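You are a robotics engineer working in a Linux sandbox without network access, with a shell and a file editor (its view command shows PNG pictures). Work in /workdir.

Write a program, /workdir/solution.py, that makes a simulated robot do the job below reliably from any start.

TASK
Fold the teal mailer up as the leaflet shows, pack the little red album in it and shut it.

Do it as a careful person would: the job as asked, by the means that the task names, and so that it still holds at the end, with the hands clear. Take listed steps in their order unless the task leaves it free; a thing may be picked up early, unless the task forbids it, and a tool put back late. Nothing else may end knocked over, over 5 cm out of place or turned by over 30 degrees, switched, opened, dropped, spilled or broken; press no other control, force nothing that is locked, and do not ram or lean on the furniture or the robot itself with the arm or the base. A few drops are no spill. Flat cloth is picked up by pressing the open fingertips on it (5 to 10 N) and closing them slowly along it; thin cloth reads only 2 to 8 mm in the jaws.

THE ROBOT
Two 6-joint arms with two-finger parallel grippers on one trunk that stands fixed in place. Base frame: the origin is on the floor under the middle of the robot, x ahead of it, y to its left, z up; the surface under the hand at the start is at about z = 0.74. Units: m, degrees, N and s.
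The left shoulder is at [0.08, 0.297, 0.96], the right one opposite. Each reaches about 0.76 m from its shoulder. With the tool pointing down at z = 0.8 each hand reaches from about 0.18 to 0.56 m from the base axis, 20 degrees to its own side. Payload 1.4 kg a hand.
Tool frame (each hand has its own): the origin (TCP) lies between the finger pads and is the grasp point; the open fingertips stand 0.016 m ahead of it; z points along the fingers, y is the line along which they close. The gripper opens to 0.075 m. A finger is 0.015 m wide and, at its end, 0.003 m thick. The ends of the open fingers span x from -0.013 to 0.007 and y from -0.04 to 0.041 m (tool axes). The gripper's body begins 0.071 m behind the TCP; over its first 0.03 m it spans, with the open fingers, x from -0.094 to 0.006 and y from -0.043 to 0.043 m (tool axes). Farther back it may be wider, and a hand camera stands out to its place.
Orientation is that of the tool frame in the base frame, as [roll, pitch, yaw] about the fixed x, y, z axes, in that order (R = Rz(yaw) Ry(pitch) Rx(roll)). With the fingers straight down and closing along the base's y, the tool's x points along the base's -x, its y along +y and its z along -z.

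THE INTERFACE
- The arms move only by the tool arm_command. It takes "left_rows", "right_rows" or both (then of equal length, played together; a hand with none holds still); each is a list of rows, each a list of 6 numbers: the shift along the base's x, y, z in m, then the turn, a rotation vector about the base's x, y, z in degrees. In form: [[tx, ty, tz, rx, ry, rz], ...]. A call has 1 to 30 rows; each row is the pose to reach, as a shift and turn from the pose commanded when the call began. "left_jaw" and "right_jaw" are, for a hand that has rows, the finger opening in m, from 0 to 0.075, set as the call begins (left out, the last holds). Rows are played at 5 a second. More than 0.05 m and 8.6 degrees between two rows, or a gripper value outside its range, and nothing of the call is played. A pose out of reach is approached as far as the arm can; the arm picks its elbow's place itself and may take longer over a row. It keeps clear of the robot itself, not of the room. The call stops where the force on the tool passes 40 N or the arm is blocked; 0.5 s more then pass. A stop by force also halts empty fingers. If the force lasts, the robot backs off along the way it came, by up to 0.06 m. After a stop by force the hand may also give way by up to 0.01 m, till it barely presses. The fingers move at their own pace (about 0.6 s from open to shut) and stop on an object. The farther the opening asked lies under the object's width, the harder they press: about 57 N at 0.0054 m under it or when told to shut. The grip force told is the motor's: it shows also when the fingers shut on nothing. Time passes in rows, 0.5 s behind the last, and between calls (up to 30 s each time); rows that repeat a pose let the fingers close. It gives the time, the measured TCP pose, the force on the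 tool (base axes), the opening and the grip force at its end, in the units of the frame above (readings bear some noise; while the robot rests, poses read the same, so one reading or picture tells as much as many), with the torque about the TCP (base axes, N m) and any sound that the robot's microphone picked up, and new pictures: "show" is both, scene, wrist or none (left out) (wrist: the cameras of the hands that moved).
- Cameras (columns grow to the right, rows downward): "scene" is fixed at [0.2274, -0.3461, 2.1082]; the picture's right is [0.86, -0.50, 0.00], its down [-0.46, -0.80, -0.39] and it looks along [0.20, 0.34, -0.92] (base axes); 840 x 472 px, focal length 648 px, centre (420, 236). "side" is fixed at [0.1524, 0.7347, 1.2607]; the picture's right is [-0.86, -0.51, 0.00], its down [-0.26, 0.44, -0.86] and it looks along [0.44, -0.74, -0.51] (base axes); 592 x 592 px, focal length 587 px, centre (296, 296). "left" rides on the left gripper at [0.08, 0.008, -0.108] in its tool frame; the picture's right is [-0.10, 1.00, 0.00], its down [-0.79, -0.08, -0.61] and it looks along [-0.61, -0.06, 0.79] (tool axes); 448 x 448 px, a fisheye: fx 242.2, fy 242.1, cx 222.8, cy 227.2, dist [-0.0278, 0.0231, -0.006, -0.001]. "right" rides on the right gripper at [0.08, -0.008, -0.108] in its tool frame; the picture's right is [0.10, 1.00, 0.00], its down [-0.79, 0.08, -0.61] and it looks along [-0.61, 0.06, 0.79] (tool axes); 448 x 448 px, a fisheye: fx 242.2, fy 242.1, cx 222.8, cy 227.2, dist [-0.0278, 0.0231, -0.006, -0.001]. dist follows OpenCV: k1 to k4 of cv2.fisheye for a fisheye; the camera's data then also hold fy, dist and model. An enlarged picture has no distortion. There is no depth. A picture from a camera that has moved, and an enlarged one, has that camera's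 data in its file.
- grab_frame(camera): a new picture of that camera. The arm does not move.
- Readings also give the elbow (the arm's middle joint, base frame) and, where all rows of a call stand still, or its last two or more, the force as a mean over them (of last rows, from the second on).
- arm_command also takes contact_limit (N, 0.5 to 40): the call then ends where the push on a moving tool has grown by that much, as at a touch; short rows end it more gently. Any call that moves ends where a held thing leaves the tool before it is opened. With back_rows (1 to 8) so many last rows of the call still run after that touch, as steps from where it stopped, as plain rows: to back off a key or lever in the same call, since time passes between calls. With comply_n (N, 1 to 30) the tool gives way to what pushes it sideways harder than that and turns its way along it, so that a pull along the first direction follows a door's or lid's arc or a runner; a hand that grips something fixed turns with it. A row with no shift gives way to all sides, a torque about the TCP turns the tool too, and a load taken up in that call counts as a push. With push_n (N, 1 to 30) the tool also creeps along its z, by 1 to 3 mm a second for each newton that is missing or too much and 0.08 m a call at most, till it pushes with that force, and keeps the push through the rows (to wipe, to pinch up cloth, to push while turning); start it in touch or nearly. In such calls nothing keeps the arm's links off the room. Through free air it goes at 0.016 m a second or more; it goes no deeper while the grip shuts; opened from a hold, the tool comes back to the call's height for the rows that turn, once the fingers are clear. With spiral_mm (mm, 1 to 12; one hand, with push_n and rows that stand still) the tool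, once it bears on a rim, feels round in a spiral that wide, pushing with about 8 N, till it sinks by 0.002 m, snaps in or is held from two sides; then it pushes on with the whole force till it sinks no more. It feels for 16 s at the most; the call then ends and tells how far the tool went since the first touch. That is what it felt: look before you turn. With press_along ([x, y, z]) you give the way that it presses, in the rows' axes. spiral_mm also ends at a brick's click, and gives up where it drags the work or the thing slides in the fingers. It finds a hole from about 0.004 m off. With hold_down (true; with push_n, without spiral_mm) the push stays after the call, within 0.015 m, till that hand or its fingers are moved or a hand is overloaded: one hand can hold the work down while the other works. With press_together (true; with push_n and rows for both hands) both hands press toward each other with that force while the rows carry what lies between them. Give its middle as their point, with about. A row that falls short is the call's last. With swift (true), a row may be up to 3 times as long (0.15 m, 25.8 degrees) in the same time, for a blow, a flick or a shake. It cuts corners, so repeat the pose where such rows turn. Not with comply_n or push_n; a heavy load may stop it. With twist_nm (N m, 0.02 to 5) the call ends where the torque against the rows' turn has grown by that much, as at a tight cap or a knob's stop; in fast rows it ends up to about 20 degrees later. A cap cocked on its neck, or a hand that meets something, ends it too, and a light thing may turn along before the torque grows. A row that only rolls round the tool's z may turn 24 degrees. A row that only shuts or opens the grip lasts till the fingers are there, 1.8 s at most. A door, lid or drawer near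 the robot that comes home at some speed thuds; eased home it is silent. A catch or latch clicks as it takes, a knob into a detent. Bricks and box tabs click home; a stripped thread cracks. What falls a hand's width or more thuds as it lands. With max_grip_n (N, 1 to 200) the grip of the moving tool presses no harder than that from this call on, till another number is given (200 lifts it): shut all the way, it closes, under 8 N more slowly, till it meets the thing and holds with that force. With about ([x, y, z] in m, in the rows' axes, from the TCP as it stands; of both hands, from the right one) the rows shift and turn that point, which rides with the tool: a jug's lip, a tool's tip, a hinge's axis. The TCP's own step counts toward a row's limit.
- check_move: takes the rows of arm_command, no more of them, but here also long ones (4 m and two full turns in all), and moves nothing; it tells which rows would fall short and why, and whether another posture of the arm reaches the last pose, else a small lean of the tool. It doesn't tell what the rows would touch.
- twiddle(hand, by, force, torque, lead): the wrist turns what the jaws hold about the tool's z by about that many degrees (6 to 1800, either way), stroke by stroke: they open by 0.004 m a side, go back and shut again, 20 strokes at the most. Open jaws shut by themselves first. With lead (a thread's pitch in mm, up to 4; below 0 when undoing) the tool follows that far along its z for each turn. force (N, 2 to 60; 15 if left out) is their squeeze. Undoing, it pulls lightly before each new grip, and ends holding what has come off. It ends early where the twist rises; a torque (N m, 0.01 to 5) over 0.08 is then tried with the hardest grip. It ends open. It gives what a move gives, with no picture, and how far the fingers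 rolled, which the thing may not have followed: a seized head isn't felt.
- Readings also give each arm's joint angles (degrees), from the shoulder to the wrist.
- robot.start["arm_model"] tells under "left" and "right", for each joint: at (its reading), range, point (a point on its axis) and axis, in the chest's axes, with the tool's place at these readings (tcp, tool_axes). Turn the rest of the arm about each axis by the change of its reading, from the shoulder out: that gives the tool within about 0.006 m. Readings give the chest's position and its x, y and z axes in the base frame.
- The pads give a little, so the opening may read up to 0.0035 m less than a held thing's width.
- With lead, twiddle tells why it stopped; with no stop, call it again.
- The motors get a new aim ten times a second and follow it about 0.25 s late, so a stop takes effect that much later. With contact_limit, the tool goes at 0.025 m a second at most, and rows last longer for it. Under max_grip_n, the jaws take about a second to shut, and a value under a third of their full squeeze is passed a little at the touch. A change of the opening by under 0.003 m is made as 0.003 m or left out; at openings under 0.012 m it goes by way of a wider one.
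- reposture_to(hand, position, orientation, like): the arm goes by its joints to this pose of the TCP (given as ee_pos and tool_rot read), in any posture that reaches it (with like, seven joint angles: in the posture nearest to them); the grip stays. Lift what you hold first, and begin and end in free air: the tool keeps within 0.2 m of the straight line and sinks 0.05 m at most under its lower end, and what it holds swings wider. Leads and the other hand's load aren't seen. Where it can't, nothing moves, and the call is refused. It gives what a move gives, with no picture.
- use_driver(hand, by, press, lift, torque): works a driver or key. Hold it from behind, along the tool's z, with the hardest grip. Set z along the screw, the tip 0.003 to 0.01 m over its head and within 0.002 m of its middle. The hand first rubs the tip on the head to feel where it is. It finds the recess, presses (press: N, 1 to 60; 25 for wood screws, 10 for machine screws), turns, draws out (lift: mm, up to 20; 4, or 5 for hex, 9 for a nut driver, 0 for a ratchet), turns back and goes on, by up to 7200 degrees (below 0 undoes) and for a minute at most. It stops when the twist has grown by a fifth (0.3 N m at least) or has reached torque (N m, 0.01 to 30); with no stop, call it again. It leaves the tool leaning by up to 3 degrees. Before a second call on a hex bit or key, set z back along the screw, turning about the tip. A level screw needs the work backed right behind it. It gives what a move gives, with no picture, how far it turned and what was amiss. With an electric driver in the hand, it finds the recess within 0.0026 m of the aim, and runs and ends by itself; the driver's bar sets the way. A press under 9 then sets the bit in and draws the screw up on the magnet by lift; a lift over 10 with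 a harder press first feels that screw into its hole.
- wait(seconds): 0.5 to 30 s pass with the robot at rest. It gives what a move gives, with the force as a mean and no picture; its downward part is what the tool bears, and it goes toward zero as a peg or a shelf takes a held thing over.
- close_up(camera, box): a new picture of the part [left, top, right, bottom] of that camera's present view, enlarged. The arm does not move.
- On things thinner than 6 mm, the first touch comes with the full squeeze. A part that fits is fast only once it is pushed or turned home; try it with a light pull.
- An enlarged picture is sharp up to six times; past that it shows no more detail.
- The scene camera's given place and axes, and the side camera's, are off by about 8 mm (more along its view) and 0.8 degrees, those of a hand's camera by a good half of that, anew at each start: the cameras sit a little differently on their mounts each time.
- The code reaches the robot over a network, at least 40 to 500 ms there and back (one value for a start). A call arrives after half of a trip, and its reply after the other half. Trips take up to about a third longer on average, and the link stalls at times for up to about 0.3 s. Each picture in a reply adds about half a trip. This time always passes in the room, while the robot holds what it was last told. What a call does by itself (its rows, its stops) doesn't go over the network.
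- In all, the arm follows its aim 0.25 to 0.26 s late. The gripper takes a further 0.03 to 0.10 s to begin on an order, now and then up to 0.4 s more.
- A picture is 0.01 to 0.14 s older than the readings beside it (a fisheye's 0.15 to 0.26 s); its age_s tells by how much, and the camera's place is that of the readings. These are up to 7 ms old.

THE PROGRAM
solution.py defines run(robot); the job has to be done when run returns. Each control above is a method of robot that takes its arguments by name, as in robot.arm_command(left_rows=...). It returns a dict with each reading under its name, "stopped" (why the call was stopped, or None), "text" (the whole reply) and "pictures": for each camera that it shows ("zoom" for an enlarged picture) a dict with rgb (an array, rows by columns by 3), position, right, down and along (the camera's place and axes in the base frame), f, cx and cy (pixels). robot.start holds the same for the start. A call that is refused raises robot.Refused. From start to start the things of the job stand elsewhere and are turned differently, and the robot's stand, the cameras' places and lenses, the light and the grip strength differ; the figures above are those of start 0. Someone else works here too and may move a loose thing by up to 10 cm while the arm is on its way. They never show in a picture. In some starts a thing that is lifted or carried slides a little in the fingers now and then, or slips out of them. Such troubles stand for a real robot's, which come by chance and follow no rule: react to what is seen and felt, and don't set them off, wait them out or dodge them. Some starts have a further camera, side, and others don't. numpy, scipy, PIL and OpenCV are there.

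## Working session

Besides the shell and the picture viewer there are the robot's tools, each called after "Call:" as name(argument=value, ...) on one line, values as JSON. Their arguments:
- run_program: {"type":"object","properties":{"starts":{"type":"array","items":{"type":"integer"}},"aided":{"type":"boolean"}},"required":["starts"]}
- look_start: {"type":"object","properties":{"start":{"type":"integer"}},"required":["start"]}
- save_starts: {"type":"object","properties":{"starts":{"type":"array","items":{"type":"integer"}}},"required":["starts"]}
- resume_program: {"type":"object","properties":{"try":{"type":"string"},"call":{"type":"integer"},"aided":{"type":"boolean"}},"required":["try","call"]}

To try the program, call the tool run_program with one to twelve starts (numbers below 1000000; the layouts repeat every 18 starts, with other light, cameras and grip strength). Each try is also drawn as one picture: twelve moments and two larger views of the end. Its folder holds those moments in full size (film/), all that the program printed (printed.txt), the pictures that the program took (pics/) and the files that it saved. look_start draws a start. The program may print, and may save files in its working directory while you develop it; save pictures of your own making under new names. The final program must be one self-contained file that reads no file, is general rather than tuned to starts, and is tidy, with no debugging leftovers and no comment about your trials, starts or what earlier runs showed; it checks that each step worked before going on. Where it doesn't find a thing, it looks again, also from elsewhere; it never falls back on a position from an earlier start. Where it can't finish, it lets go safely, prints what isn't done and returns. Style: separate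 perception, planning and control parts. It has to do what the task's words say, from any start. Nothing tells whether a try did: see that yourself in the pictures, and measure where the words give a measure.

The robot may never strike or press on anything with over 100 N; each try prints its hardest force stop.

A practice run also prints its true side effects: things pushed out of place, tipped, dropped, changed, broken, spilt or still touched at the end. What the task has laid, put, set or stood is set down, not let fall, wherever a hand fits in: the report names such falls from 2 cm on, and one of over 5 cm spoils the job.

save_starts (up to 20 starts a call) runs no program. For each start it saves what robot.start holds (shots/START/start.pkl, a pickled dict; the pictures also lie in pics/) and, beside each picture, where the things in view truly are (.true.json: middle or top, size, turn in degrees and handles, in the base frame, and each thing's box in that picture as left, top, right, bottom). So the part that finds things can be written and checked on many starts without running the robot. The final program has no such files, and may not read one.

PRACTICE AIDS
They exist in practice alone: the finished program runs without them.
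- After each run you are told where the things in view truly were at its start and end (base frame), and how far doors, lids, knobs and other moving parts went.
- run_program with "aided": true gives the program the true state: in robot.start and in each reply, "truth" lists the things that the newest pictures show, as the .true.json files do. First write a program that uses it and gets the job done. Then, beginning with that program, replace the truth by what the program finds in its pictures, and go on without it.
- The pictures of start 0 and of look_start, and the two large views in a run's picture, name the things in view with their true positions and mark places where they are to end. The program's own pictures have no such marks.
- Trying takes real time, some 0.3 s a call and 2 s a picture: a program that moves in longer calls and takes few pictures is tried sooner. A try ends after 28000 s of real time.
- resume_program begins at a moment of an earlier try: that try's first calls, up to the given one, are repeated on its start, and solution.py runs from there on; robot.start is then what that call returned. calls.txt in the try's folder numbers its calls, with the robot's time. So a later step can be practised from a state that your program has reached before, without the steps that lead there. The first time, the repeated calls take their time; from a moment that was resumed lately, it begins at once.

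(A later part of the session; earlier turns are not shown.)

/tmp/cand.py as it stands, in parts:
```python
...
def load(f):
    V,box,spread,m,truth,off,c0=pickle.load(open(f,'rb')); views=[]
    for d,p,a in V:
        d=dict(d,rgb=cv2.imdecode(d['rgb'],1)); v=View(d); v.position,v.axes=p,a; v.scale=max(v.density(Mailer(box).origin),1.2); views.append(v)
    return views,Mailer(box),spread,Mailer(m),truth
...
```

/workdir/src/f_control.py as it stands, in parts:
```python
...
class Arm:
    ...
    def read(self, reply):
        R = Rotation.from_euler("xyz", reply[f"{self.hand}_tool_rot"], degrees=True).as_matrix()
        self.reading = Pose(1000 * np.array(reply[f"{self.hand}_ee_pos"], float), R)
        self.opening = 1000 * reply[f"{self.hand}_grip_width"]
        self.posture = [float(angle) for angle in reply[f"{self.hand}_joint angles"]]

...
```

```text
truly, at the end (base frame, m): teal mailer middle [0.434, 0.026, 0.741], turned -48.0 degrees; little red album middle [0.442, 0.02, 0.754], turned 42.0 degrees; teal mailer inside top [0.437, 0.028, 0.743], turned -48.0 degrees; teal mailer left wall top middle [0.374, 0.093, 0.795], turned to 85.7 degrees (shut 90.0, open 0.0); teal mailer left back ear middle [0.398, 0.114, 0.766], turned to 89.5 degrees (shut 90.0, open 0.0); teal mailer left outer wall middle [0.371, 0.095, 0.768], turned to 89.5 degrees (shut 90.0, open 0.0); teal mailer left inner wall middle [0.376, 0.09, 0.769], turned to 93.5 degrees (shut 90.0, open 0.0); teal mailer left lid wing middle [0.379, 0.087, 0.773], turned to 88.8 degrees (shut 90.0, open 0.0); teal mailer left front ear middle [0.349, 0.07, 0.767], turned to 89.5 degrees (shut 90.0, open 0.0); teal mailer back wall middle [0.478, 0.065, 0.768], turned to 90.9 degrees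 (shut 90.0, open 0.0); teal mailer lid middle [0.435, 0.026, 0.792], turned to 91.4 degrees (shut 90.0, open 0.0); teal mailer right front ear middle [0.47, -0.063, 0.767], turned to 89.5 degrees (shut 90.0, open 0.0); teal mailer front wall middle [0.39, -0.014, 0.768], turned to 89.6 degrees (shut 90.0, open 0.0); teal mailer tuck flap middle [0.393, -0.012, 0.767], turned to 88.0 degrees (shut 90.0, open 0.0); teal mailer right wall top middle [0.495, -0.041, 0.794], turned to 92.1 degrees (shut 90.0, open 0.0)
truly, parts that move: teal mailer left outer wall turns from 90 (shut) to 0 (open) degrees: -0 at the start, -0.1 to 90.5 on the way, 89.5 at the end; teal mailer left front ear turns from 90 (shut) to 0 (open) degrees: -0 at the start, -11.7 to 143.1 on the way, 89.5 at the end; teal mailer left wall top turns from 90 (shut) to 0 (open) degrees: 0 at the start, 0 to 88.7 on the way, 85.7 at the end; teal mailer left inner wall turns from 90 (shut) to 0 (open) degrees: 0 at the start, -1.4 to 111.6 on the way, 93.5 at the end; teal mailer front wall turns from 90 (shut) to 0 (open) degrees: 0 at the start, 0 to 140.2 on the way, 89.6 at the end; teal mailer left back ear turns from 90 (shut) to 0 (open) degrees: 0 at the start, -8.5 to 154.2 on the way, 89.5 at the end; teal mailer back wall turns from 90 (shut) to 0 (open) degrees: -0 at the start, -0.1 to 92.3 on the way, 90.9 at the end; teal mailer left lid wing turns from 90 (shut) to 0 (open) degrees: 0 at the start, -3.6 to 94.3 on the way, 88.8 at the end

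start 468: the program ran to its end; ended at 1027 s after 610 calls; force stops 0; side effects: none; picture: runs/173_start468/film.png
truly, at the start (base frame, m): teal mailer middle [0.379, 0.134, 0.741], turned -105.0 degrees; little red album middle [0.526, -0.137, 0.751], turned -45.0 degrees; teal mailer inside top [0.383, 0.133, 0.743], turned -105.0 degrees; teal mailer left front ear middle [0.328, 0.268, 0.741], turned to -0.0 degrees (shut 90.0, open 0.0); teal mailer left outer wall middle [0.41, 0.249, 0.741], turned to -0.0 degrees (shut 90.0, open 0.0); teal mailer left wall top middle [0.418, 0.278, 0.741], turned to 0.0 degrees (shut 90.0, open 0.0); teal mailer front wall middle [0.297, 0.156, 0.741], turned to 0.0 degrees (shut 90.0, open 0.0); teal mailer left inner wall middle [0.426, 0.307, 0.741], turned to 0.0 degrees (shut 90.0, open 0.0); teal mailer left back ear middle [0.491, 0.223, 0.741], turned to 0.0 degrees (shut 90.0, open 0.0); teal mailer back wall middle [0.461, 0.111, 0.741], turned to -0.0 degrees (shut 90.0, open 0.0); teal mailer right front ear middle [0.267, 0.044, 0.741], turned to -0.0 degrees (shut 90.0, open 0.0); teal mailer right outer wall middle [0.347, 0.018, 0.741], turned to -0.0 degrees (shut 90.0, open 0.0); teal mailer left lid wing middle [0.57, 0.186, 0.741], turned to 0.0 degrees (shut 90.0, open 0.0); teal mailer lid middle [0.542, 0.089, 0.741], turned to -0.0 degrees (shut 90.0, open 0.0); teal mailer right back ear middle [0.43, 0.0, 0.741], turned to 0.0 degrees (shut 90.0, open 0.0); teal mailer right wall top middle [0.339, -0.011, 0.741], turned to 0.0 degrees (shut 90.0, open 0.0)
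truly, at the end (base frame, m): teal mailer middle [0.432, 0.018, 0.741], turned -49.0 degrees; little red album middle [0.435, 0.013, 0.754], turned 41.0 degrees; teal mailer inside top [0.435, 0.021, 0.743], turned -49.0 degrees; teal mailer left wall top middle [0.374, 0.087, 0.795], turned to 79.8 degrees (shut 90.0, open 0.0); teal mailer left back ear middle [0.398, 0.108, 0.766], turned to 89.5 degrees (shut 90.0, open 0.0); teal mailer left outer wall middle [0.371, 0.089, 0.768], turned to 89.6 degrees (shut 90.0, open 0.0); teal mailer left inner wall middle [0.376, 0.084, 0.77], turned to 99.3 degrees (shut 90.0, open 0.0); teal mailer left lid wing middle [0.379, 0.081, 0.773], turned to 88.8 degrees (shut 90.0, open 0.0); teal mailer left front ear middle [0.348, 0.065, 0.767], turned to 89.5 degrees (shut 90.0, open 0.0); teal mailer right front ear middle [0.466, -0.072, 0.767], turned to 89.5 degrees (shut 90.0, open 0.0); teal mailer front wall middle [0.387, -0.02, 0.768], turned to 89.5 degrees (shut 90.0, open 0.0); teal mailer back wall middle [0.477, 0.057, 0.768], turned to 91.0 degrees (shut 90.0, open 0.0); teal mailer tuck flap middle [0.39, -0.018, 0.767], turned to 88.2 degrees (shut 90.0, open 0.0); teal mailer lid middle [0.433, 0.019, 0.792], turned to 91.3 degrees (shut 90.0, open 0.0); teal mailer right wall top middle [0.491, -0.05, 0.794], turned to 93.1 degrees (shut 90.0, open 0.0); teal mailer right outer wall middle [0.493, -0.053, 0.768], turned to 89.5 degrees (shut 90.0, open 0.0)
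truly, parts that move: teal mailer left front ear turns from 90 (shut) to 0 (open) degrees: -0 at the start, -11.1 to 144.1 on the way, 89.5 at the end; teal mailer left outer wall turns from 90 (shut) to 0 (open) degrees: -0 at the start, -0 to 90.5 on the way, 89.6 at the end; teal mailer left wall top turns from 90 (shut) to 0 (open) degrees: 0 at the start, 0 to 95.1 on the way, 79.8 at the end; teal mailer front wall turns from 90 (shut) to 0 (open) degrees: 0 at the start, 0 to 139.9 on the way, 89.5 at the end; teal mailer left inner wall turns from 90 (shut) to 0 (open) degrees: 0 at the start, -2.2 to 110.3 on the way, 99.3 at the end; teal mailer left back ear turns from 90 (shut) to 0 (open) degrees: 0 at the start, -10.2 to 152.6 on the way, 89.5 at the end; teal mailer back wall turns from 90 (shut) to 0 (open) degrees: -0 at the start, -0.1 to 92.3 on the way, 91 at the end; teal mailer right front ear turns from 90 (shut) to 0 (open) degrees: -0 at the start, -11.1 to 137.5 on the way, 89.5 at the end

start 469: the program ran to its end; ended at 1209 s after 624 calls; force stops 0; side effects: none; picture: runs/173_start469/film.png
truly, at the start (base frame, m): teal mailer middle [0.286, 0.099, 0.741], turned -66.0 degrees; little red album middle [0.543, -0.035, 0.751], turned -164.0 degrees; teal mailer inside top [0.29, 0.101, 0.743], turned -66.0 degrees; teal mailer left back ear middle [0.317, 0.239, 0.741], turned to 0.0 degrees (shut 90.0, open 0.0); teal mailer right inner wall middle [0.358, -0.065, 0.741], turned to 0.0 degrees (shut 90.0, open 0.0); teal mailer right wall top middle [0.347, -0.038, 0.741], turned to 0.0 degrees (shut 90.0, open 0.0); teal mailer right front ear middle [0.256, -0.041, 0.741], turned to -0.0 degrees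 (shut 90.0, open 0.0); teal mailer left outer wall middle [0.238, 0.209, 0.741], turned to -0.0 degrees (shut 90.0, open 0.0); teal mailer left wall top middle [0.226, 0.236, 0.741], turned to 0.0 degrees (shut 90.0, open 0.0); teal mailer right outer wall middle [0.335, -0.011, 0.741], turned to -0.0 degrees (shut 90.0, open 0.0); teal mailer left lid wing middle [0.402, 0.261, 0.741], turned to 0.0 degrees (shut 90.0, open 0.0); teal mailer left inner wall middle [0.214, 0.263, 0.741], turned to 0.0 degrees (shut 90.0, open 0.0); teal mailer back wall middle [0.365, 0.133, 0.741], turned to -0.0 degrees (shut 90.0, open 0.0); teal mailer right back ear middle [0.41, 0.027, 0.741], turned to 0.0 degrees (shut 90.0, open 0.0); teal mailer lid middle [0.441, 0.167, 0.741], turned to -0.0 degrees (shut 90.0, open 0.0); teal mailer left front ear middle [0.163, 0.171, 0.741], turned to -0.0 degrees (shut 90.0, open 0.0)
truly, at the end (base frame, m): teal mailer middle [0.429, 0.015, 0.741], turned -50.0 degrees; little red album middle [0.438, 0.008, 0.754], turned -141.0 degrees; teal mailer inside top [0.432, 0.018, 0.743], turned -50.0 degrees; teal mailer left wall top middle [0.372, 0.085, 0.795], turned to 88.4 degrees (shut 90.0, open 0.0); teal mailer left back ear middle [0.397, 0.106, 0.766], turned to 89.5 degrees (shut 90.0, open 0.0); teal mailer left outer wall middle [0.37, 0.088, 0.768], turned to 89.5 degrees (shut 90.0, open 0.0); teal mailer left inner wall middle [0.374, 0.082, 0.769], turned to 90.8 degrees (shut 90.0, open 0.0); teal mailer left lid wing middle [0.377, 0.079, 0.773], turned to 88.8 degrees (shut 90.0, open 0.0); teal mailer left front ear middle [0.346, 0.064, 0.767], turned to 89.5 degrees (shut 90.0, open 0.0); mailer leaflet middle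 [0.634, 0.506, 0.873], turned -46.0 degrees; teal mailer right front ear middle [0.461, -0.075, 0.767], turned to 89.5 degrees (shut 90.0, open 0.0); teal mailer front wall middle [0.384, -0.022, 0.768], turned to 89.6 degrees (shut 90.0, open 0.0); teal mailer back wall middle [0.474, 0.053, 0.768], turned to 90.9 degrees (shut 90.0, open 0.0); teal mailer tuck flap middle [0.386, -0.02, 0.767], turned to 88.0 degrees (shut 90.0, open 0.0); teal mailer lid middle [0.43, 0.016, 0.792], turned to 91.4 degrees (shut 90.0, open 0.0); teal mailer right wall top middle [0.487, -0.054, 0.794], turned to 93.1 degrees (shut 90.0, open 0.0)
truly, parts that move: teal mailer left back ear turns from 90 (shut) to 0 (open) degrees: 0 at the start, -9.5 to 158.5 on the way, 89.5 at the end; teal mailer right inner wall turns from 90 (shut) to 0 (open) degrees: 0 at the start, 0 to 107.9 on the way, 86.1 at the end; teal mailer right wall top turns from 90 (shut) to 0 (open) degrees: 0 at the start, 0 to 99.6 on the way, 93.1 at the end; teal mailer right front ear turns from 90 (shut) to 0 (open) degrees: -0 at the start, -11.8 to 137.8 on the way, 89.5 at the end; teal mailer left outer wall turns from 90 (shut) to 0 (open) degrees: -0 at the start, -0.1 to 90.5 on the way, 89.5 at the end; teal mailer left wall top turns from 90 (shut) to 0 (open) degrees: 0 at the start, 0 to 90.7 on the way, 88.4 at the end; teal mailer right outer wall turns from 90 (shut) to 0 (open) degrees: -0 at the start, -1.2 to 90.5 on the way, 89.5 at the end; teal mailer left lid wing turns from 90 (shut) to 0 (open) degrees: 0 at the start, -3.4 to 95.7 on the way, 88.8 at the end

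start 470: the program ran to its end; ended at 998 s after 664 calls; force stops 0; side effects: none; picture: runs/173_start470/film.png
truly, at the start (base frame, m): teal mailer middle [0.348, 0.107, 0.741], turned -29.0 degrees; little red album middle [0.642, -0.091, 0.751], turned -81.0 degrees; teal mailer inside top [0.35, 0.111, 0.743], turned -29.0 degrees; teal mailer left back ear middle [0.286, 0.236, 0.741], turned to 0.0 degrees (shut 90.0, open 0.0); teal mailer left lid wing middle [0.341, 0.306, 0.741], turned to 0.0 degrees (shut 90.0, open 0.0); teal mailer back wall middle [0.389, 0.182, 0.741], turned to -0.0 degrees (shut 90.0, open 0.0); teal mailer left outer wall middle [0.243, 0.164, 0.741], turned to -0.0 degrees (shut 90.0, open 0.0); teal mailer lid middle [0.429, 0.256, 0.741], turned to -0.0 degrees (shut 90.0, open 0.0); teal mailer left wall top middle [0.216, 0.179, 0.741], turned to 0.0 degrees (shut 90.0, open 0.0); teal mailer left inner wall middle [0.191, 0.193, 0.741], turned to 0.0 degrees (shut 90.0, open 0.0); teal mailer tuck flap middle [0.467, 0.327, 0.741], turned to -0.0 degrees (shut 90.0, open 0.0); teal mailer left front ear middle [0.206, 0.088, 0.741], turned to -0.0 degrees (shut 90.0, open 0.0); teal mailer front wall middle [0.307, 0.032, 0.741], turned to 0.0 degrees (shut 90.0, open 0.0); teal mailer right back ear middle [0.49, 0.126, 0.741], turned to 0.0 degrees (shut 90.0, open 0.0); teal mailer right lid wing middle [0.519, 0.209, 0.741], turned to 0.0 degrees (shut 90.0, open 0.0); teal mailer right outer wall middle [0.453, 0.05, 0.741], turned to -0.0 degrees (shut 90.0, open 0.0)
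truly, at the end (base frame, m): teal mailer middle [0.419, 0.025, 0.741], turned -49.0 degrees; little red album middle [0.427, 0.019, 0.754], turned 41.0 degrees; teal mailer inside top [0.422, 0.028, 0.743], turned -49.0 degrees; teal mailer left wall top middle [0.36, 0.093, 0.794], turned to 91.8 degrees (shut 90.0, open 0.0); teal mailer left back ear middle [0.385, 0.114, 0.766], turned to 89.5 degrees (shut 90.0, open 0.0); teal mailer left outer wall middle [0.358, 0.095, 0.768], turned to 89.5 degrees (shut 90.0, open 0.0); teal mailer left inner wall middle [0.362, 0.09, 0.768], turned to 87.4 degrees (shut 90.0, open 0.0); teal mailer left lid wing middle [0.365, 0.087, 0.773], turned to 88.8 degrees (shut 90.0, open 0.0); teal mailer left front ear middle [0.335, 0.071, 0.767], turned to 89.5 degrees (shut 90.0, open 0.0); teal mailer right front ear middle [0.453, -0.065, 0.767], turned to 89.5 degrees (shut 90.0, open 0.0); teal mailer back wall middle [0.463, 0.063, 0.768], turned to 90.9 degrees (shut 90.0, open 0.0); teal mailer lid middle [0.42, 0.025, 0.792], turned to 91.5 degrees (shut 90.0, open 0.0); teal mailer front wall middle [0.375, -0.014, 0.768], turned to 89.6 degrees (shut 90.0, open 0.0); teal mailer tuck flap middle [0.377, -0.012, 0.767], turned to 88.0 degrees (shut 90.0, open 0.0); teal mailer right wall top middle [0.478, -0.043, 0.794], turned to 92.7 degrees (shut 90.0, open 0.0); teal mailer right outer wall middle [0.481, -0.046, 0.768], turned to 89.5 degrees (shut 90.0, open 0.0)
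truly, parts that move: teal mailer left back ear turns from 90 (shut) to 0 (open) degrees: 0 at the start, -10 to 152.8 on the way, 89.5 at the end; teal mailer left lid wing turns from 90 (shut) to 0 (open) degrees: 0 at the start, -3.3 to 93.6 on the way, 88.8 at the end; teal mailer back wall turns from 90 (shut) to 0 (open) degrees: -0 at the start, -0 to 91.5 on the way, 90.9 at the end; teal mailer left outer wall turns from 90 (shut) to 0 (open) degrees: -0 at the start, -0 to 90.5 on the way, 89.5 at the end; teal mailer lid turns from 90 (shut) to 0 (open) degrees: -0 at the start, -0.1 to 91.5 on the way, 91.5 at the end; teal mailer left wall top turns from 90 (shut) to 0 (open) degrees: 0 at the start, 0 to 94.8 on the way, 91.8 at the end; teal mailer left inner wall turns from 90 (shut) to 0 (open) degrees: 0 at the start, -2.2 to 113.1 on the way, 87.4 at the end; teal mailer tuck flap turns from 90 (shut) to 0 (open) degrees: -0 at the start, -16.4 to 129.4 on the way, 88 at the end

start 471: the program ran to its end; ended at 1032 s after 629 calls; force stops 0; side effects: none; picture: runs/173_start471/film.png
truly, at the start (base frame, m): teal mailer middle [0.402, 0.168, 0.741], turned -118.0 degrees; little red album middle [0.428, -0.157, 0.751], turned 89.0 degrees; teal mailer inside top [0.405, 0.166, 0.743], turned -118.0 degrees; teal mailer right inner wall middle [0.316, 0.01, 0.741], turned to 0.0 degrees (shut 90.0, open 0.0); teal mailer right wall top middle [0.33, 0.036, 0.741], turned to 0.0 degrees (shut 90.0, open 0.0); teal mailer right back ear middle [0.421, 0.026, 0.741], turned to 0.0 degrees (shut 90.0, open 0.0); teal mailer right outer wall middle [0.344, 0.062, 0.741], turned to -0.0 degrees (shut 90.0, open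 0.0); teal mailer front wall middle [0.327, 0.208, 0.741], turned to 0.0 degrees (shut 90.0, open 0.0); teal mailer right lid wing middle [0.504, -0.003, 0.741], turned to 0.0 degrees (shut 90.0, open 0.0); teal mailer right front ear middle [0.272, 0.106, 0.741], turned to -0.0 degrees (shut 90.0, open 0.0); teal mailer left front ear middle [0.383, 0.31, 0.741], turned to -0.0 degrees (shut 90.0, open 0.0); teal mailer left outer wall middle [0.459, 0.273, 0.741], turned to -0.0 degrees (shut 90.0, open 0.0); teal mailer left wall top middle [0.473, 0.299, 0.741], turned to 0.0 degrees (shut 90.0, open 0.0); teal mailer back wall middle [0.477, 0.127, 0.741], turned to -0.0 degrees (shut 90.0, open 0.0); teal mailer left inner wall middle [0.487, 0.325, 0.741], turned to 0.0 degrees (shut 90.0, open 0.0); teal mailer lid middle [0.551, 0.087, 0.741], turned to -0.0 degrees (shut 90.0, open 0.0)
truly, at the end (base frame, m): teal mailer middle [0.431, 0.037, 0.741], turned -48.0 degrees; little red album middle [0.436, 0.029, 0.754], turned -139.0 degrees; teal mailer inside top [0.434, 0.04, 0.743], turned -48.0 degrees; teal mailer left wall top middle [0.37, 0.104, 0.794], turned to 91.8 degrees (shut 90.0, open 0.0); teal mailer left back ear middle [0.395, 0.126, 0.766], turned to 89.5 degrees (shut 90.0, open 0.0); teal mailer left outer wall middle [0.368, 0.107, 0.768], turned to 89.5 degrees (shut 90.0, open 0.0); teal mailer left inner wall middle [0.373, 0.101, 0.768], turned to 87.4 degrees (shut 90.0, open 0.0); teal mailer left lid wing middle [0.376, 0.098, 0.773], turned to 88.8 degrees (shut 90.0, open 0.0); teal mailer left front ear middle [0.346, 0.082, 0.767], turned to 89.5 degrees (shut 90.0, open 0.0); teal mailer back wall middle [0.474, 0.076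, 0.768], turned to 90.9 degrees (shut 90.0, open 0.0); teal mailer lid middle [0.431, 0.038, 0.792], turned to 91.4 degrees (shut 90.0, open 0.0); teal mailer right front ear middle [0.466, -0.052, 0.767], turned to 89.5 degrees (shut 90.0, open 0.0); teal mailer front wall middle [0.387, -0.002, 0.768], turned to 89.6 degrees (shut 90.0, open 0.0); teal mailer tuck flap middle [0.389, 0.0, 0.767], turned to 88.1 degrees (shut 90.0, open 0.0); teal mailer right wall top middle [0.491, -0.03, 0.794], turned to 93.2 degrees (shut 90.0, open 0.0)
truly, parts that move: teal mailer right inner wall turns from 90 (shut) to 0 (open) degrees: 0 at the start, 0 to 106 on the way, 86 at the end; teal mailer right wall top turns from 90 (shut) to 0 (open) degrees: 0 at the start, -0.1 to 99.6 on the way, 93.2 at the end; teal mailer right back ear turns from 90 (shut) to 0 (open) degrees: 0 at the start, -0.9 to 140.8 on the way, 89.5 at the end; teal mailer right outer wall turns from 90 (shut) to 0 (open) degrees: -0 at the start, -1.2 to 90.5 on the way, 89.5 at the end; teal mailer front wall turns from 90 (shut) to 0 (open) degrees: 0 at the start, 0 to 139.6 on the way, 89.6 at the end; teal mailer right lid wing turns from 90 (shut) to 0 (open) degrees: 0 at the start, -1.2 to 95.9 on the way, 88.8 at the end; teal mailer right front ear turns from 90 (shut) to 0 (open) degrees: -0 at the start, -10.5 to 136.4 on the way, 89.5 at the end; teal mailer left front ear turns from 90 (shut) to 0 (open) degrees: -0 at the start, -10.5 to 139.4 on the way, 89.5 at the end

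start 472: the program ran to its end; ended at 950 s after 594 calls; force stops 0; side effects: none; picture: runs/173_start472/film.png
truly, at the start (base frame, m): teal mailer middle [0.316, 0.151, 0.741], turned -67.0 degrees; little red album middle [0.632, -0.11, 0.751], turned 34.0 degrees; teal mailer inside top [0.319, 0.152, 0.743], turned -67.0 degrees; teal mailer left outer wall middle [0.27, 0.261, 0.741], turned to -0.0 degrees (shut 90.0, open 0.0); teal mailer left wall top middle [0.258, 0.289, 0.741], turned to 0.0 degrees (shut 90.0, open 0.0); teal mailer left back ear middle [0.349, 0.29, 0.741], turned to 0.0 degrees (shut 90.0, open 0.0); teal mailer left inner wall middle [0.247, 0.316, 0.741], turned to 0.0 degrees (shut 90.0, open 0.0); teal mailer left front ear middle [0.193, 0.225, 0.741], turned to -0.0 degrees (shut 90.0, open 0.0); teal mailer back wall middle [0.395, 0.183, 0.741], turned to -0.0 degrees (shut 90.0, open 0.0); teal mailer left lid wing middle [0.435, 0.31, 0.741], turned to 0.0 degrees (shut 90.0, open 0.0); teal mailer front wall middle [0.237, 0.118, 0.741], turned to 0.0 degrees (shut 90.0, open 0.0); teal mailer lid middle [0.472, 0.216, 0.741], turned to -0.0 degrees (shut 90.0, open 0.0); teal mailer right outer wall middle [0.362, 0.04, 0.741], turned to -0.0 degrees (shut 90.0, open 0.0); teal mailer right back ear middle [0.438, 0.076, 0.741], turned to 0.0 degrees (shut 90.0, open 0.0); teal mailer right front ear middle [0.282, 0.011, 0.741], turned to -0.0 degrees (shut 90.0, open 0.0); teal mailer tuck flap middle [0.546, 0.246, 0.741], turned to -0.0 degrees (shut 90.0, open 0.0)
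truly, at the end (base frame, m): teal mailer middle [0.426, 0.021, 0.741], turned -47.0 degrees; little red album middle [0.429, 0.017, 0.754], turned 43.0 degrees; teal mailer inside top [0.429, 0.024, 0.743], turned -47.0 degrees; teal mailer left wall top middle [0.365, 0.087, 0.795], turned to 85.4 degrees (shut 90.0, open 0.0); teal mailer left back ear middle [0.389, 0.11, 0.766], turned to 89.5 degrees (shut 90.0, open 0.0); teal mailer left outer wall middle [0.363, 0.09, 0.768], turned to 89.5 degrees (shut 90.0, open 0.0); teal mailer left inner wall middle [0.367, 0.085, 0.769], turned to 93.8 degrees (shut 90.0, open 0.0); teal mailer left lid wing middle [0.37, 0.082, 0.773], turned to 88.8 degrees (shut 90.0, open 0.0); teal mailer right front ear middle [0.463, -0.067, 0.767], turned to 89.5 degrees (shut 90.0, open 0.0); teal mailer front wall middle [0.383, -0.019, 0.768], turned to 89.6 degrees (shut 90.0, open 0.0); teal mailer tuck flap middle [0.385, -0.017, 0.767], turned to 88.1 degrees (shut 90.0, open 0.0); teal mailer back wall middle [0.469, 0.061, 0.768], turned to 90.9 degrees (shut 90.0, open 0.0); mailer leaflet middle [0.675, 0.475, 0.873], turned -49.0 degrees; teal mailer right wall top middle [0.488, -0.045, 0.794], turned to 93.1 degrees (shut 90.0, open 0.0); teal mailer lid middle [0.427, 0.022, 0.792], turned to 91.4 degrees (shut 90.0, open 0.0); teal mailer right outer wall middle [0.49, -0.047, 0.768], turned to 89.5 degrees (shut 90.0, open 0.0)
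truly, parts that move: teal mailer left outer wall turns from 90 (shut) to 0 (open) degrees: -0 at the start, -0 to 90.5 on the way, 89.5 at the end; teal mailer left wall top turns from 90 (shut) to 0 (open) degrees: 0 at the start, 0 to 94.3 on the way, 85.4 at the end; teal mailer left back ear turns from 90 (shut) to 0 (open) degrees: 0 at the start, -9.7 to 149.5 on the way, 89.5 at the end; teal mailer left inner wall turns from 90 (shut) to 0 (open) degrees: 0 at the start, -1.1 to 111.8 on the way, 93.8 at the end; teal mailer left front ear turns from 90 (shut) to 0 (open) degrees: -0 at the start, -11.6 to 144.2 on the way, 89.5 at the end; teal mailer back wall turns from 90 (shut) to 0 (open) degrees: -0 at the start, -0 to 140.6 on the way, 90.9 at the end; teal mailer left lid wing turns from 90 (shut) to 0 (open) degrees: 0 at the start, -3.3 to 94.5 on the way, 88.8 at the end; teal mailer front wall turns from 90 (shut) to 0 (open) degrees: 0 at the start, 0 to 140.2 on the way, 89.6 at the end

start 473: the program ran to its end; ended at 1086 s after 604 calls; force stops 0; side effects: none; picture: runs/173_start473/film.png
truly, at the start (base frame, m): teal mailer middle [0.384, 0.166, 0.741], turned -28.0 degrees; little red album middle [0.686, -0.102, 0.751], turned -71.0 degrees; teal mailer inside top [0.386, 0.17, 0.743], turned -28.0 degrees; teal mailer left outer wall middle [0.279, 0.223, 0.741], turned to -0.0 degrees (shut 90.0, open 0.0); teal mailer left back ear middle [0.322, 0.295, 0.741], turned to 0.0 degrees (shut 90.0, open 0.0); teal mailer left wall top middle [0.252, 0.238, 0.741], turned to 0.0 degrees (shut 90.0, open 0.0); teal mailer back wall middle [0.425, 0.241, 0.741], turned to -0.0 degrees (shut 90.0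, open 0.0); teal mailer left inner wall middle [0.227, 0.252, 0.741], turned to 0.0 degrees (shut 90.0, open 0.0); teal mailer left front ear middle [0.242, 0.147, 0.741], turned to -0.0 degrees (shut 90.0, open 0.0); teal mailer front wall middle [0.343, 0.091, 0.741], turned to 0.0 degrees (shut 90.0, open 0.0); teal mailer left lid wing middle [0.377, 0.365, 0.741], turned to 0.0 degrees (shut 90.0, open 0.0); teal mailer lid middle [0.465, 0.315, 0.741], turned to -0.0 degrees (shut 90.0, open 0.0); teal mailer right outer wall middle [0.49, 0.109, 0.741], turned to -0.0 degrees (shut 90.0, open 0.0); teal mailer right back ear middle [0.526, 0.185, 0.741], turned to 0.0 degrees (shut 90.0, open 0.0); teal mailer right front ear middle [0.446, 0.037, 0.741], turned to -0.0 degrees (shut 90.0, open 0.0); teal mailer right wall top middle [0.516, 0.095, 0.741], turned to 0.0 degrees (shut 90.0, open 0.0)
truly, at the end (base frame, m): teal mailer middle [0.427, 0.024, 0.741], turned -47.0 degrees; little red album middle [0.435, 0.019, 0.754], turned 43.0 degrees; teal mailer inside top [0.43, 0.026, 0.743], turned -47.0 degrees; teal mailer left wall top middle [0.366, 0.09, 0.794], turned to 90.8 degrees (shut 90.0, open 0.0); teal mailer left back ear middle [0.39, 0.112, 0.766], turned to 89.5 degrees (shut 90.0, open 0.0); teal mailer left outer wall middle [0.363, 0.093, 0.768], turned to 89.5 degrees (shut 90.0, open 0.0); teal mailer left inner wall middle [0.368, 0.087, 0.768], turned to 88.4 degrees (shut 90.0, open 0.0); teal mailer left lid wing middle [0.371, 0.084, 0.773], turned to 88.8 degrees (shut 90.0, open 0.0); teal mailer left front ear middle [0.341, 0.067, 0.767], turned to 89.5 degrees (shut 90.0, open 0.0); teal mailer right front ear middle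 [0.463, -0.065, 0.767], turned to 89.5 degrees (shut 90.0, open 0.0); teal mailer back wall middle [0.47, 0.063, 0.768], turned to 90.9 degrees (shut 90.0, open 0.0); teal mailer lid middle [0.427, 0.024, 0.792], turned to 91.4 degrees (shut 90.0, open 0.0); teal mailer front wall middle [0.383, -0.016, 0.768], turned to 89.6 degrees (shut 90.0, open 0.0); teal mailer tuck flap middle [0.385, -0.014, 0.767], turned to 88.1 degrees (shut 90.0, open 0.0); teal mailer right wall top middle [0.488, -0.043, 0.794], turned to 92.5 degrees (shut 90.0, open 0.0)
truly, parts that move: teal mailer left outer wall turns from 90 (shut) to 0 (open) degrees: -0 at the start, -0.1 to 90.5 on the way, 89.5 at the end; teal mailer left back ear turns from 90 (shut) to 0 (open) degrees: 0 at the start, -9.2 to 155.7 on the way, 89.5 at the end; teal mailer left wall top turns from 90 (shut) to 0 (open) degrees: 0 at the start, 0 to 92.9 on the way, 90.8 at the end; teal mailer back wall turns from 90 (shut) to 0 (open) degrees: -0 at the start, -0 to 92.3 on the way, 90.9 at the end; teal mailer left inner wall turns from 90 (shut) to 0 (open) degrees: 0 at the start, -1.4 to 111.8 on the way, 88.4 at the end; teal mailer left front ear turns from 90 (shut) to 0 (open) degrees: -0 at the start, -13 to 140.9 on the way, 89.5 at the end; teal mailer front wall turns from 90 (shut) to 0 (open) degrees: 0 at the start, 0 to 140.8 on the way, 89.6 at the end; teal mailer left lid wing turns from 90 (shut) to 0 (open) degrees: 0 at the start, -3.5 to 93.8 on the way, 88.8 at the end
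```

```bash
cd /workdir; for d in runs/173_start*; do echo "$d: $(cat $d/printed.txt | cut -c1-200)"; done
python - <<'E'
import glob,cv2,numpy as np
tiles=[]
for s in (468,450):
    d=f'runs/173_start{s}'
    fs=sorted(glob.glob(d+'/pics/*.png'))
    z=[f for f in fs if 'zoom' in f][-2:]; l=[f for f in fs if 'left' in f][-1:]
    row=[]
    for f in z+l:
        im=cv2.imread(f); h,w=im.shape[:2]; k=430/max(h,w); im=cv2.resize(im,None,fx=k,fy=k,interpolation=cv2.INTER_AREA)
        t=np.zeros((430,430,3),'u1'); t[:im.shape[0],:im.shape[1]]=im
        cv2.putText(t,f'{s} {f.split("/")[-1]}',(4,18),0,0.5,(255,255,255),2); row.append(t)
    tiles.append(np.hstack(row))
cv2.imwrite('/tmp/ends468.png',np.vstack(tiles))
E
ls dev; cat /tmp/stub.py; sed -n 1,80p dev/harness.py
```

```text
runs/173_start450: 
runs/173_start451: 
runs/173_start452: 
runs/173_start453: 
runs/173_start454: 
runs/173_start455: 
runs/173_start468: 
runs/173_start469: 
runs/173_start470: 
runs/173_start471: 
runs/173_start472: 
runs/173_start473: 
__pycache__
build.py
depth.py
dry.py
ed.py
en.py
f.py
harness.py
lev.py
mont.py
n.py
n.sh
o.sh
of.py
old
points.txt
probe2.py
probe_fit.py
pts.sh
res.sh
resume.txt
show.sh
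t.sh
t1.py
t10.py
t11.py
t12.py
t13.py
t14.py
t2.py
t3.py
t4.py
t5.py
t6.py
t7.py
t8.py
t9.py
u.sh
w.sh
import sys; sys.path.insert(0,'/workdir/dev')
from harness import *
def run(robot): stages(robot)
"""dev wrapper: notes, truth comparison, overlays, state save/resume"""
import sys,pickle,time,os,traceback,copy; sys.path.insert(0,'/workdir/src')
import g_job,f_control,e_plan,d_see,h_fold,i_shut,j_run
from j_run import *
np.set_printoptions(precision=1,suppress=True,linewidth=200)
LOG=open('notes.txt','a')
def note(*a): print(*a,file=LOG,flush=True)
ab=lambda k:''.join(w[0] for w in k.split())
TRUE={'front wall':'front','back wall':'back','lid':'lid','tuck flap':'tuck'}
for s in ('left','right'): TRUE.update({f'{s} front ear':f'{s} front ear',f'{s} back ear':f'{s} back ear',f'{s} lid wing':f'{s} wing',f'{s} outer wall':f'{s} outer',f'{s} wall top':f'{s} top',f'{s} inner wall':f'{s} inner'})
class Proxy:
    def __init__(s,robot,side=True):
        s.robot=robot; s.n=0; s.truth={}; s.Refused=robot.Refused; s.start=dict(robot.start); s.last=robot.start; s.take(robot.start)
        if not side: s.start['pictures']={k:v for k,v in s.start['pictures'].items() if k!='side'}
    def take(s,r):
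        if 'left_ee_pos' in r: s.last=r
        for t in r.get('truth') or []: s.truth[t['name'].replace('teal mailer ','')]=dict(t,n=s.n)
    def __getattr__(s,name):
        def call(**k):
            if name=='arm_command' and G.get('skip',0)>0: G['skip']-=1; return dict(s.last,stopped=None,text='')
            s.n+=1; r=getattr(s.robot,name)(**k); s.take(r)
            extra=[l[:150] for l in r['text'].split('\n') if l and not any(l.startswith(x) for x in ('time','left_','right_','chest','left joints allow','right joints allow','stops so far'))] if name=='arm_command' else [name+' '+l for l in r['text'].split('\n') if 'heard' in l]
            if extra: note('   !',s.n,extra)
            return r
        return call
G={}
def draw(view,m,size=400):
    im=np.ascontiguousarray(view.data['rgb'][...,::-1]).copy(); st=m.stacked(); P=rim_points(st); px=view.project(P); vis=unhidden(st,rim_points(st,out=1.0),view.position)
    for p,v in zip(px,vis):
        if v and np.abs(p).max()<5000: cv2.circle(im,(int(p[0]*8),int(p[1]*8)),7,(255,0,255),-1,cv2.LINE_AA,3)
    H,W=im.shape[:2]
    if W>H: c=int(np.clip(np.median(px[:,0]),H//2,W-H//2)); im=im[:,c-H//2:c+H//2]
    return cv2.resize(im,(size,size),interpolation=cv2.INTER_AREA)
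def compare(box,since):
    R=G['robot']; T=R.truth; out=[]; m=T.get('teal mailer')
    if m and m['n']>=since:
        off=G.get('off',np.zeros(3)); p=turn(EZ*off[2])@(np.array([*m['centre'][:2],0])*1000-G.get('c0',ZERO))+G.get('c0',ZERO)+[*off[:2],0]
        out.append(f"dxy={(box.origin-p)[:2].round().astype(int)} dyaw={box['yaw']-m['yaw']-off[2]:.0f} tilt={m['tilt']}")
    for k,v in T.items():
        if k in TRUE and v['n']>=since and (abs(v['now'])>4 or abs(box[TRUE[k]])>4) and not (TRUE[k] in G['bench'].locked and abs(v['now']-90)<3):
            e=box[TRUE[k]]-v['now']; out.append(f"{ab(TRUE[k])}={v['now']:.0f}"+(f"({e:+.0f})" if abs(e)>=2.5 else ''))
    return ' '.join(out)
def seen(views,fit,spread):
    R=G['robot']; m=fit.box; box=G['bench'].box
    note(f"  [{R.n}] look {m.origin[:2].round().astype(int)} {m['yaw']:.0f} z{m['z']-TABLE:.0f} p{m['pitch']:.0f} r{m['roll']:.0f} n{fit.agreeing} b{100*bare_share(views,m):.0f} |",compare(m,R.n-len(views)+1) if R.truth else ' '.join(f"{ab(k)}={m[k]:.0f}" for k in HINGES if abs(m[k])>4 and k not in G['bench'].locked))
    cv2.imwrite(f'look_{R.n:04d}.jpg',np.hstack([draw(v,m) for v in views]))
    pickle.dump(([({k:(cv2.imencode('.png',x)[1] if k=='rgb' else x) for k,x in v.data.items()},v.position,v.axes) for v in views],dict(box),spread,dict(m),{k:v for k,v in R.truth.items() if v['n']>R.n-len(views)},G.get('off'),G.get('c0')),open(f'look_{R.n:04d}.pkl','wb'))
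def say(tag,hand,tip=TIP):
    b=G['bench']; a=b.hands[hand]; p=a.pose; r=G['robot'].last
    note(f"  [{G['robot'].n}] {tag} {hand[0]} {b.box.own(p.p+p.R@tip).round().astype(int)} e={((p.p-a.aim.p)@b.box.axes).round().astype(int)} F={(np.array(r[hand+'_contact_force'])@b.box.axes).round().astype(int)} w={a.opening:.1f}")
def way_logged(hand,*a,**k):
    t=time.time(); way,cost=e_plan.plan_way(hand,*a,**k)
    if cost>3: note(f'    [{G["robot"].n}] travel {hand} cost {cost:.1f}')
    return way,cost
def album_logged(views,*a,**k):
    A=d_see.find_album(views,*a,**k); t=G['robot'].truth.get('little red album')
    note(f'  [{G["robot"].n}] album',A and (A.centre.round(),round(A.yaw)),(A.centre[:2]-np.array(t['centre'][:2])*1000-G.get('off',ZERO)[:2],round(wrap(A.yaw-t['yaw'],180))) if A and t else '')
    pickle.dump(([({k:(cv2.imencode('.png',x)[1] if k=='rgb' else x) for k,x in v.data.items()},v.position,v.axes) for v in views],a,t,G.get('off')),open(f'album_{G["robot"].n:04d}.pkl','wb')); return A
def solve_logged(S,box):
    out=d_see.solve_arm_errors(S,box); pickle.dump((S,dict(box)),open('sightings.pkl','wb')); t=G['robot'].truth.get('teal mailer')
    if t: G['c0']=np.array([*t['centre'][:2],0])*1000; G['off']=np.r_[out[1].origin[:2]-G['c0'][:2],out[1]['yaw']-t['yaw']]
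    note('  calib',[len(v) for v in S.values()],f'misfit {out[2]:.2f}','off',G.get('off')); return out
g_job.seen=seen; g_job.plan_way=way_logged; g_job.find_album=i_shut.find_album=album_logged; g_job.solve_arm_errors=solve_logged; g_job.say=say; g_job.note=note
def save(name):
    b=G['bench']; R=G['robot']
    if G.get('saved')==R.n: return
    G['saved']=R.n
    st=dict(n=R.n,arms=b.hands.arms,offsets=b.eyes.offsets,fixed={k:v.data for k,v in b.eyes.fixed.items()},bench={k:v for k,v in vars(b).items() if k not in('hands','eyes')},G={k:G[k] for k in('off','c0') if k in G})
    pickle.dump(st,open(f'state_{R.n}.pkl','wb')); note(f'=== {name} done at call {R.n}')
def peek(tag):
    if G.get("nopeek"): return
    b=G['bench']; R=G['robot']; n=R.n; b.eyes.enlarged('scene',b.box.cloud()); T=R.truth; m=T.get('teal mailer')
    note(f'  [{R.n}] peek {tag}:',f"tilt={m['tilt']}" if m and m['tilt']>1 else '',*[f"{ab(TRUE[k])}={v['now']:.0f}" for k,v in T.items() if k in TRUE and v['n']>n and abs(v['now'])>G.get('least',4) and not (TRUE[k] in b.locked and abs(v['now']-90)<3)])
def grips(): note('   grips',*[f'{h[0]}:{g.x:.0f},{g.y:.0f},{g.heading:.0f}' for h,g in G['bench'].grips.items()])
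for M in (g_job,h_fold,i_shut,j_run): M.mark=save; M.say=say; M.note=note; M.peek=peek; M.grips=grips
def begin(robot,resume=None,side=True):
    R=G['robot']=Proxy(robot,side)
    if resume:
        st=pickle.load(open(f'/workdir/runs/{resume[0]}/state_{resume[1]}.pkl','rb')); R.n=st['n']; G.update(st['G'])
        b=Bench.__new__(Bench); b.hands=Hands.__new__(Hands); b.hands.robot=R; b.hands.heard=''; b.hands.arms=st['arms']
```

View /tmp/ends468.png

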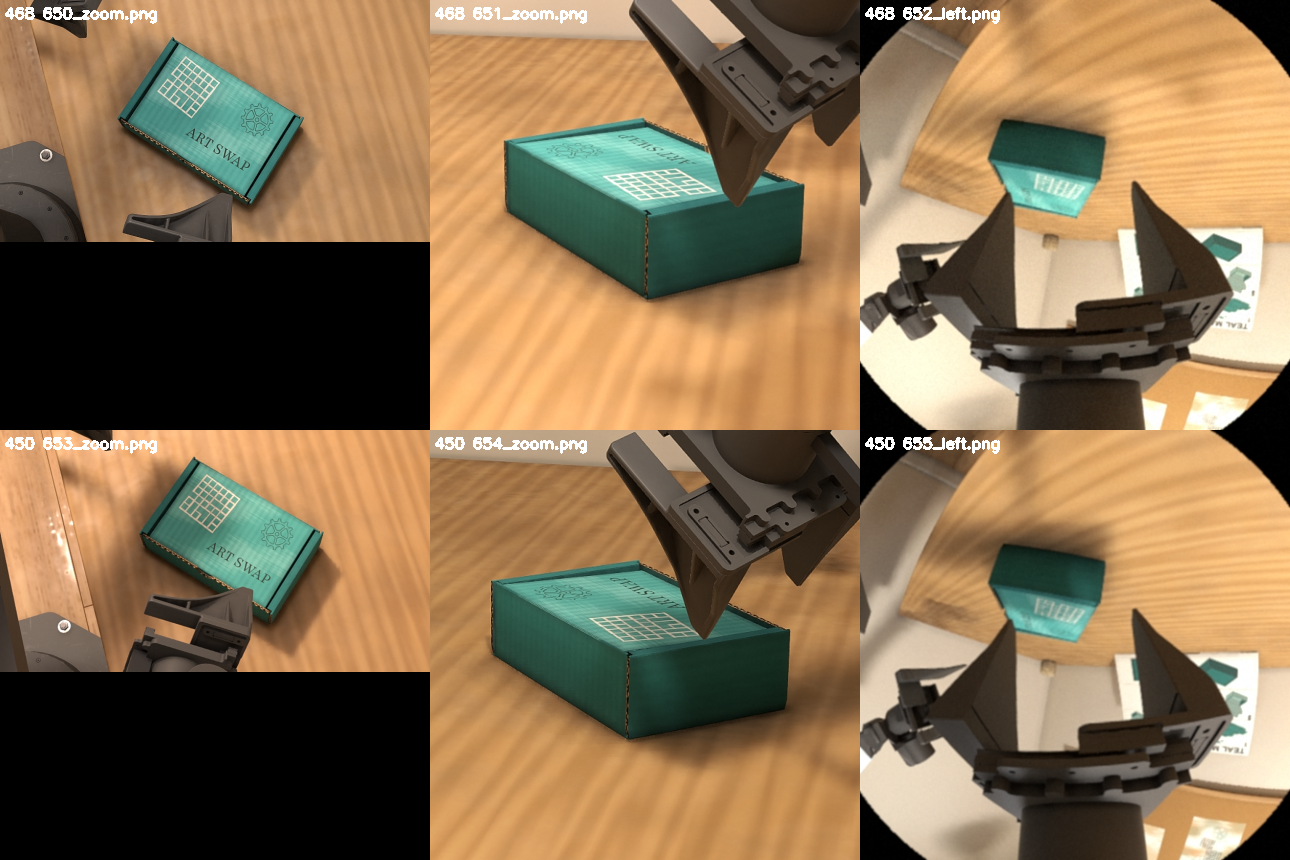

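```bash
cd /workdir && python - <<'E'
import glob,pickle,re
for d in sorted(glob.glob('runs/167_start*')):
    marks=[(int(m[2]),m[1]) for m in re.finditer(r'=== (\S+) done at call (\d+)',open(d+'/notes.txt').read())]
    out=[];last=None
    for f in sorted(glob.glob(d+'/look_*.pkl')):
        n=int(f[-8:-4]); T=pickle.load(open(f,'rb'))[4]
        if 'left wall top' in T and T['left wall top']['now']>70:
            v=round(T['left wall top']['now'])
            st=next((s for k,s in marks if k>=n),'?')
            if last is None or abs(v-last)>=1.5: out.append(f'{st}:{v}'); last=v
    print(d[-3:],' '.join(out))
E
```

```text
426 fold_left_wall:80 fold_left_wall:94 bend_tuck:92
427 fold_left_wall:79 fold_left_wall:86 set_mailer_aside:84
428 fold_left_wall:81 fold_left_wall:94 fold_wings:92
429 fold_left_wall:80 fold_left_wall:92
430 fold_left_wall:80 fold_left_wall:89
431 fold_left_wall:80 fold_left_wall:94 set_mailer_aside:92
432 fold_left_wall:79 fold_left_wall:94 set_mailer_aside:92
433 fold_left_wall:79 fold_left_wall:88
434 fold_left_wall:80 fold_left_wall:93 enter_tuck:91
435 fold_left_wall:80 fold_left_wall:89
436 fold_left_wall:79 fold_left_wall:93
437 recover:80 recover:93
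```

```bash
cd /workdir && cmp solution.py runs/172_start438/solution.py && cmp solution.py runs/173_start473/solution.py && echo "solution.py is the file that both batches ran"; grep -nE "open\(|pickle|truth|sys\.path|imwrite|harness" solution.py || echo "no file access, no use of the truth"
```

```text
solution.py is the file that both batches ran
no file access, no use of the truth
```

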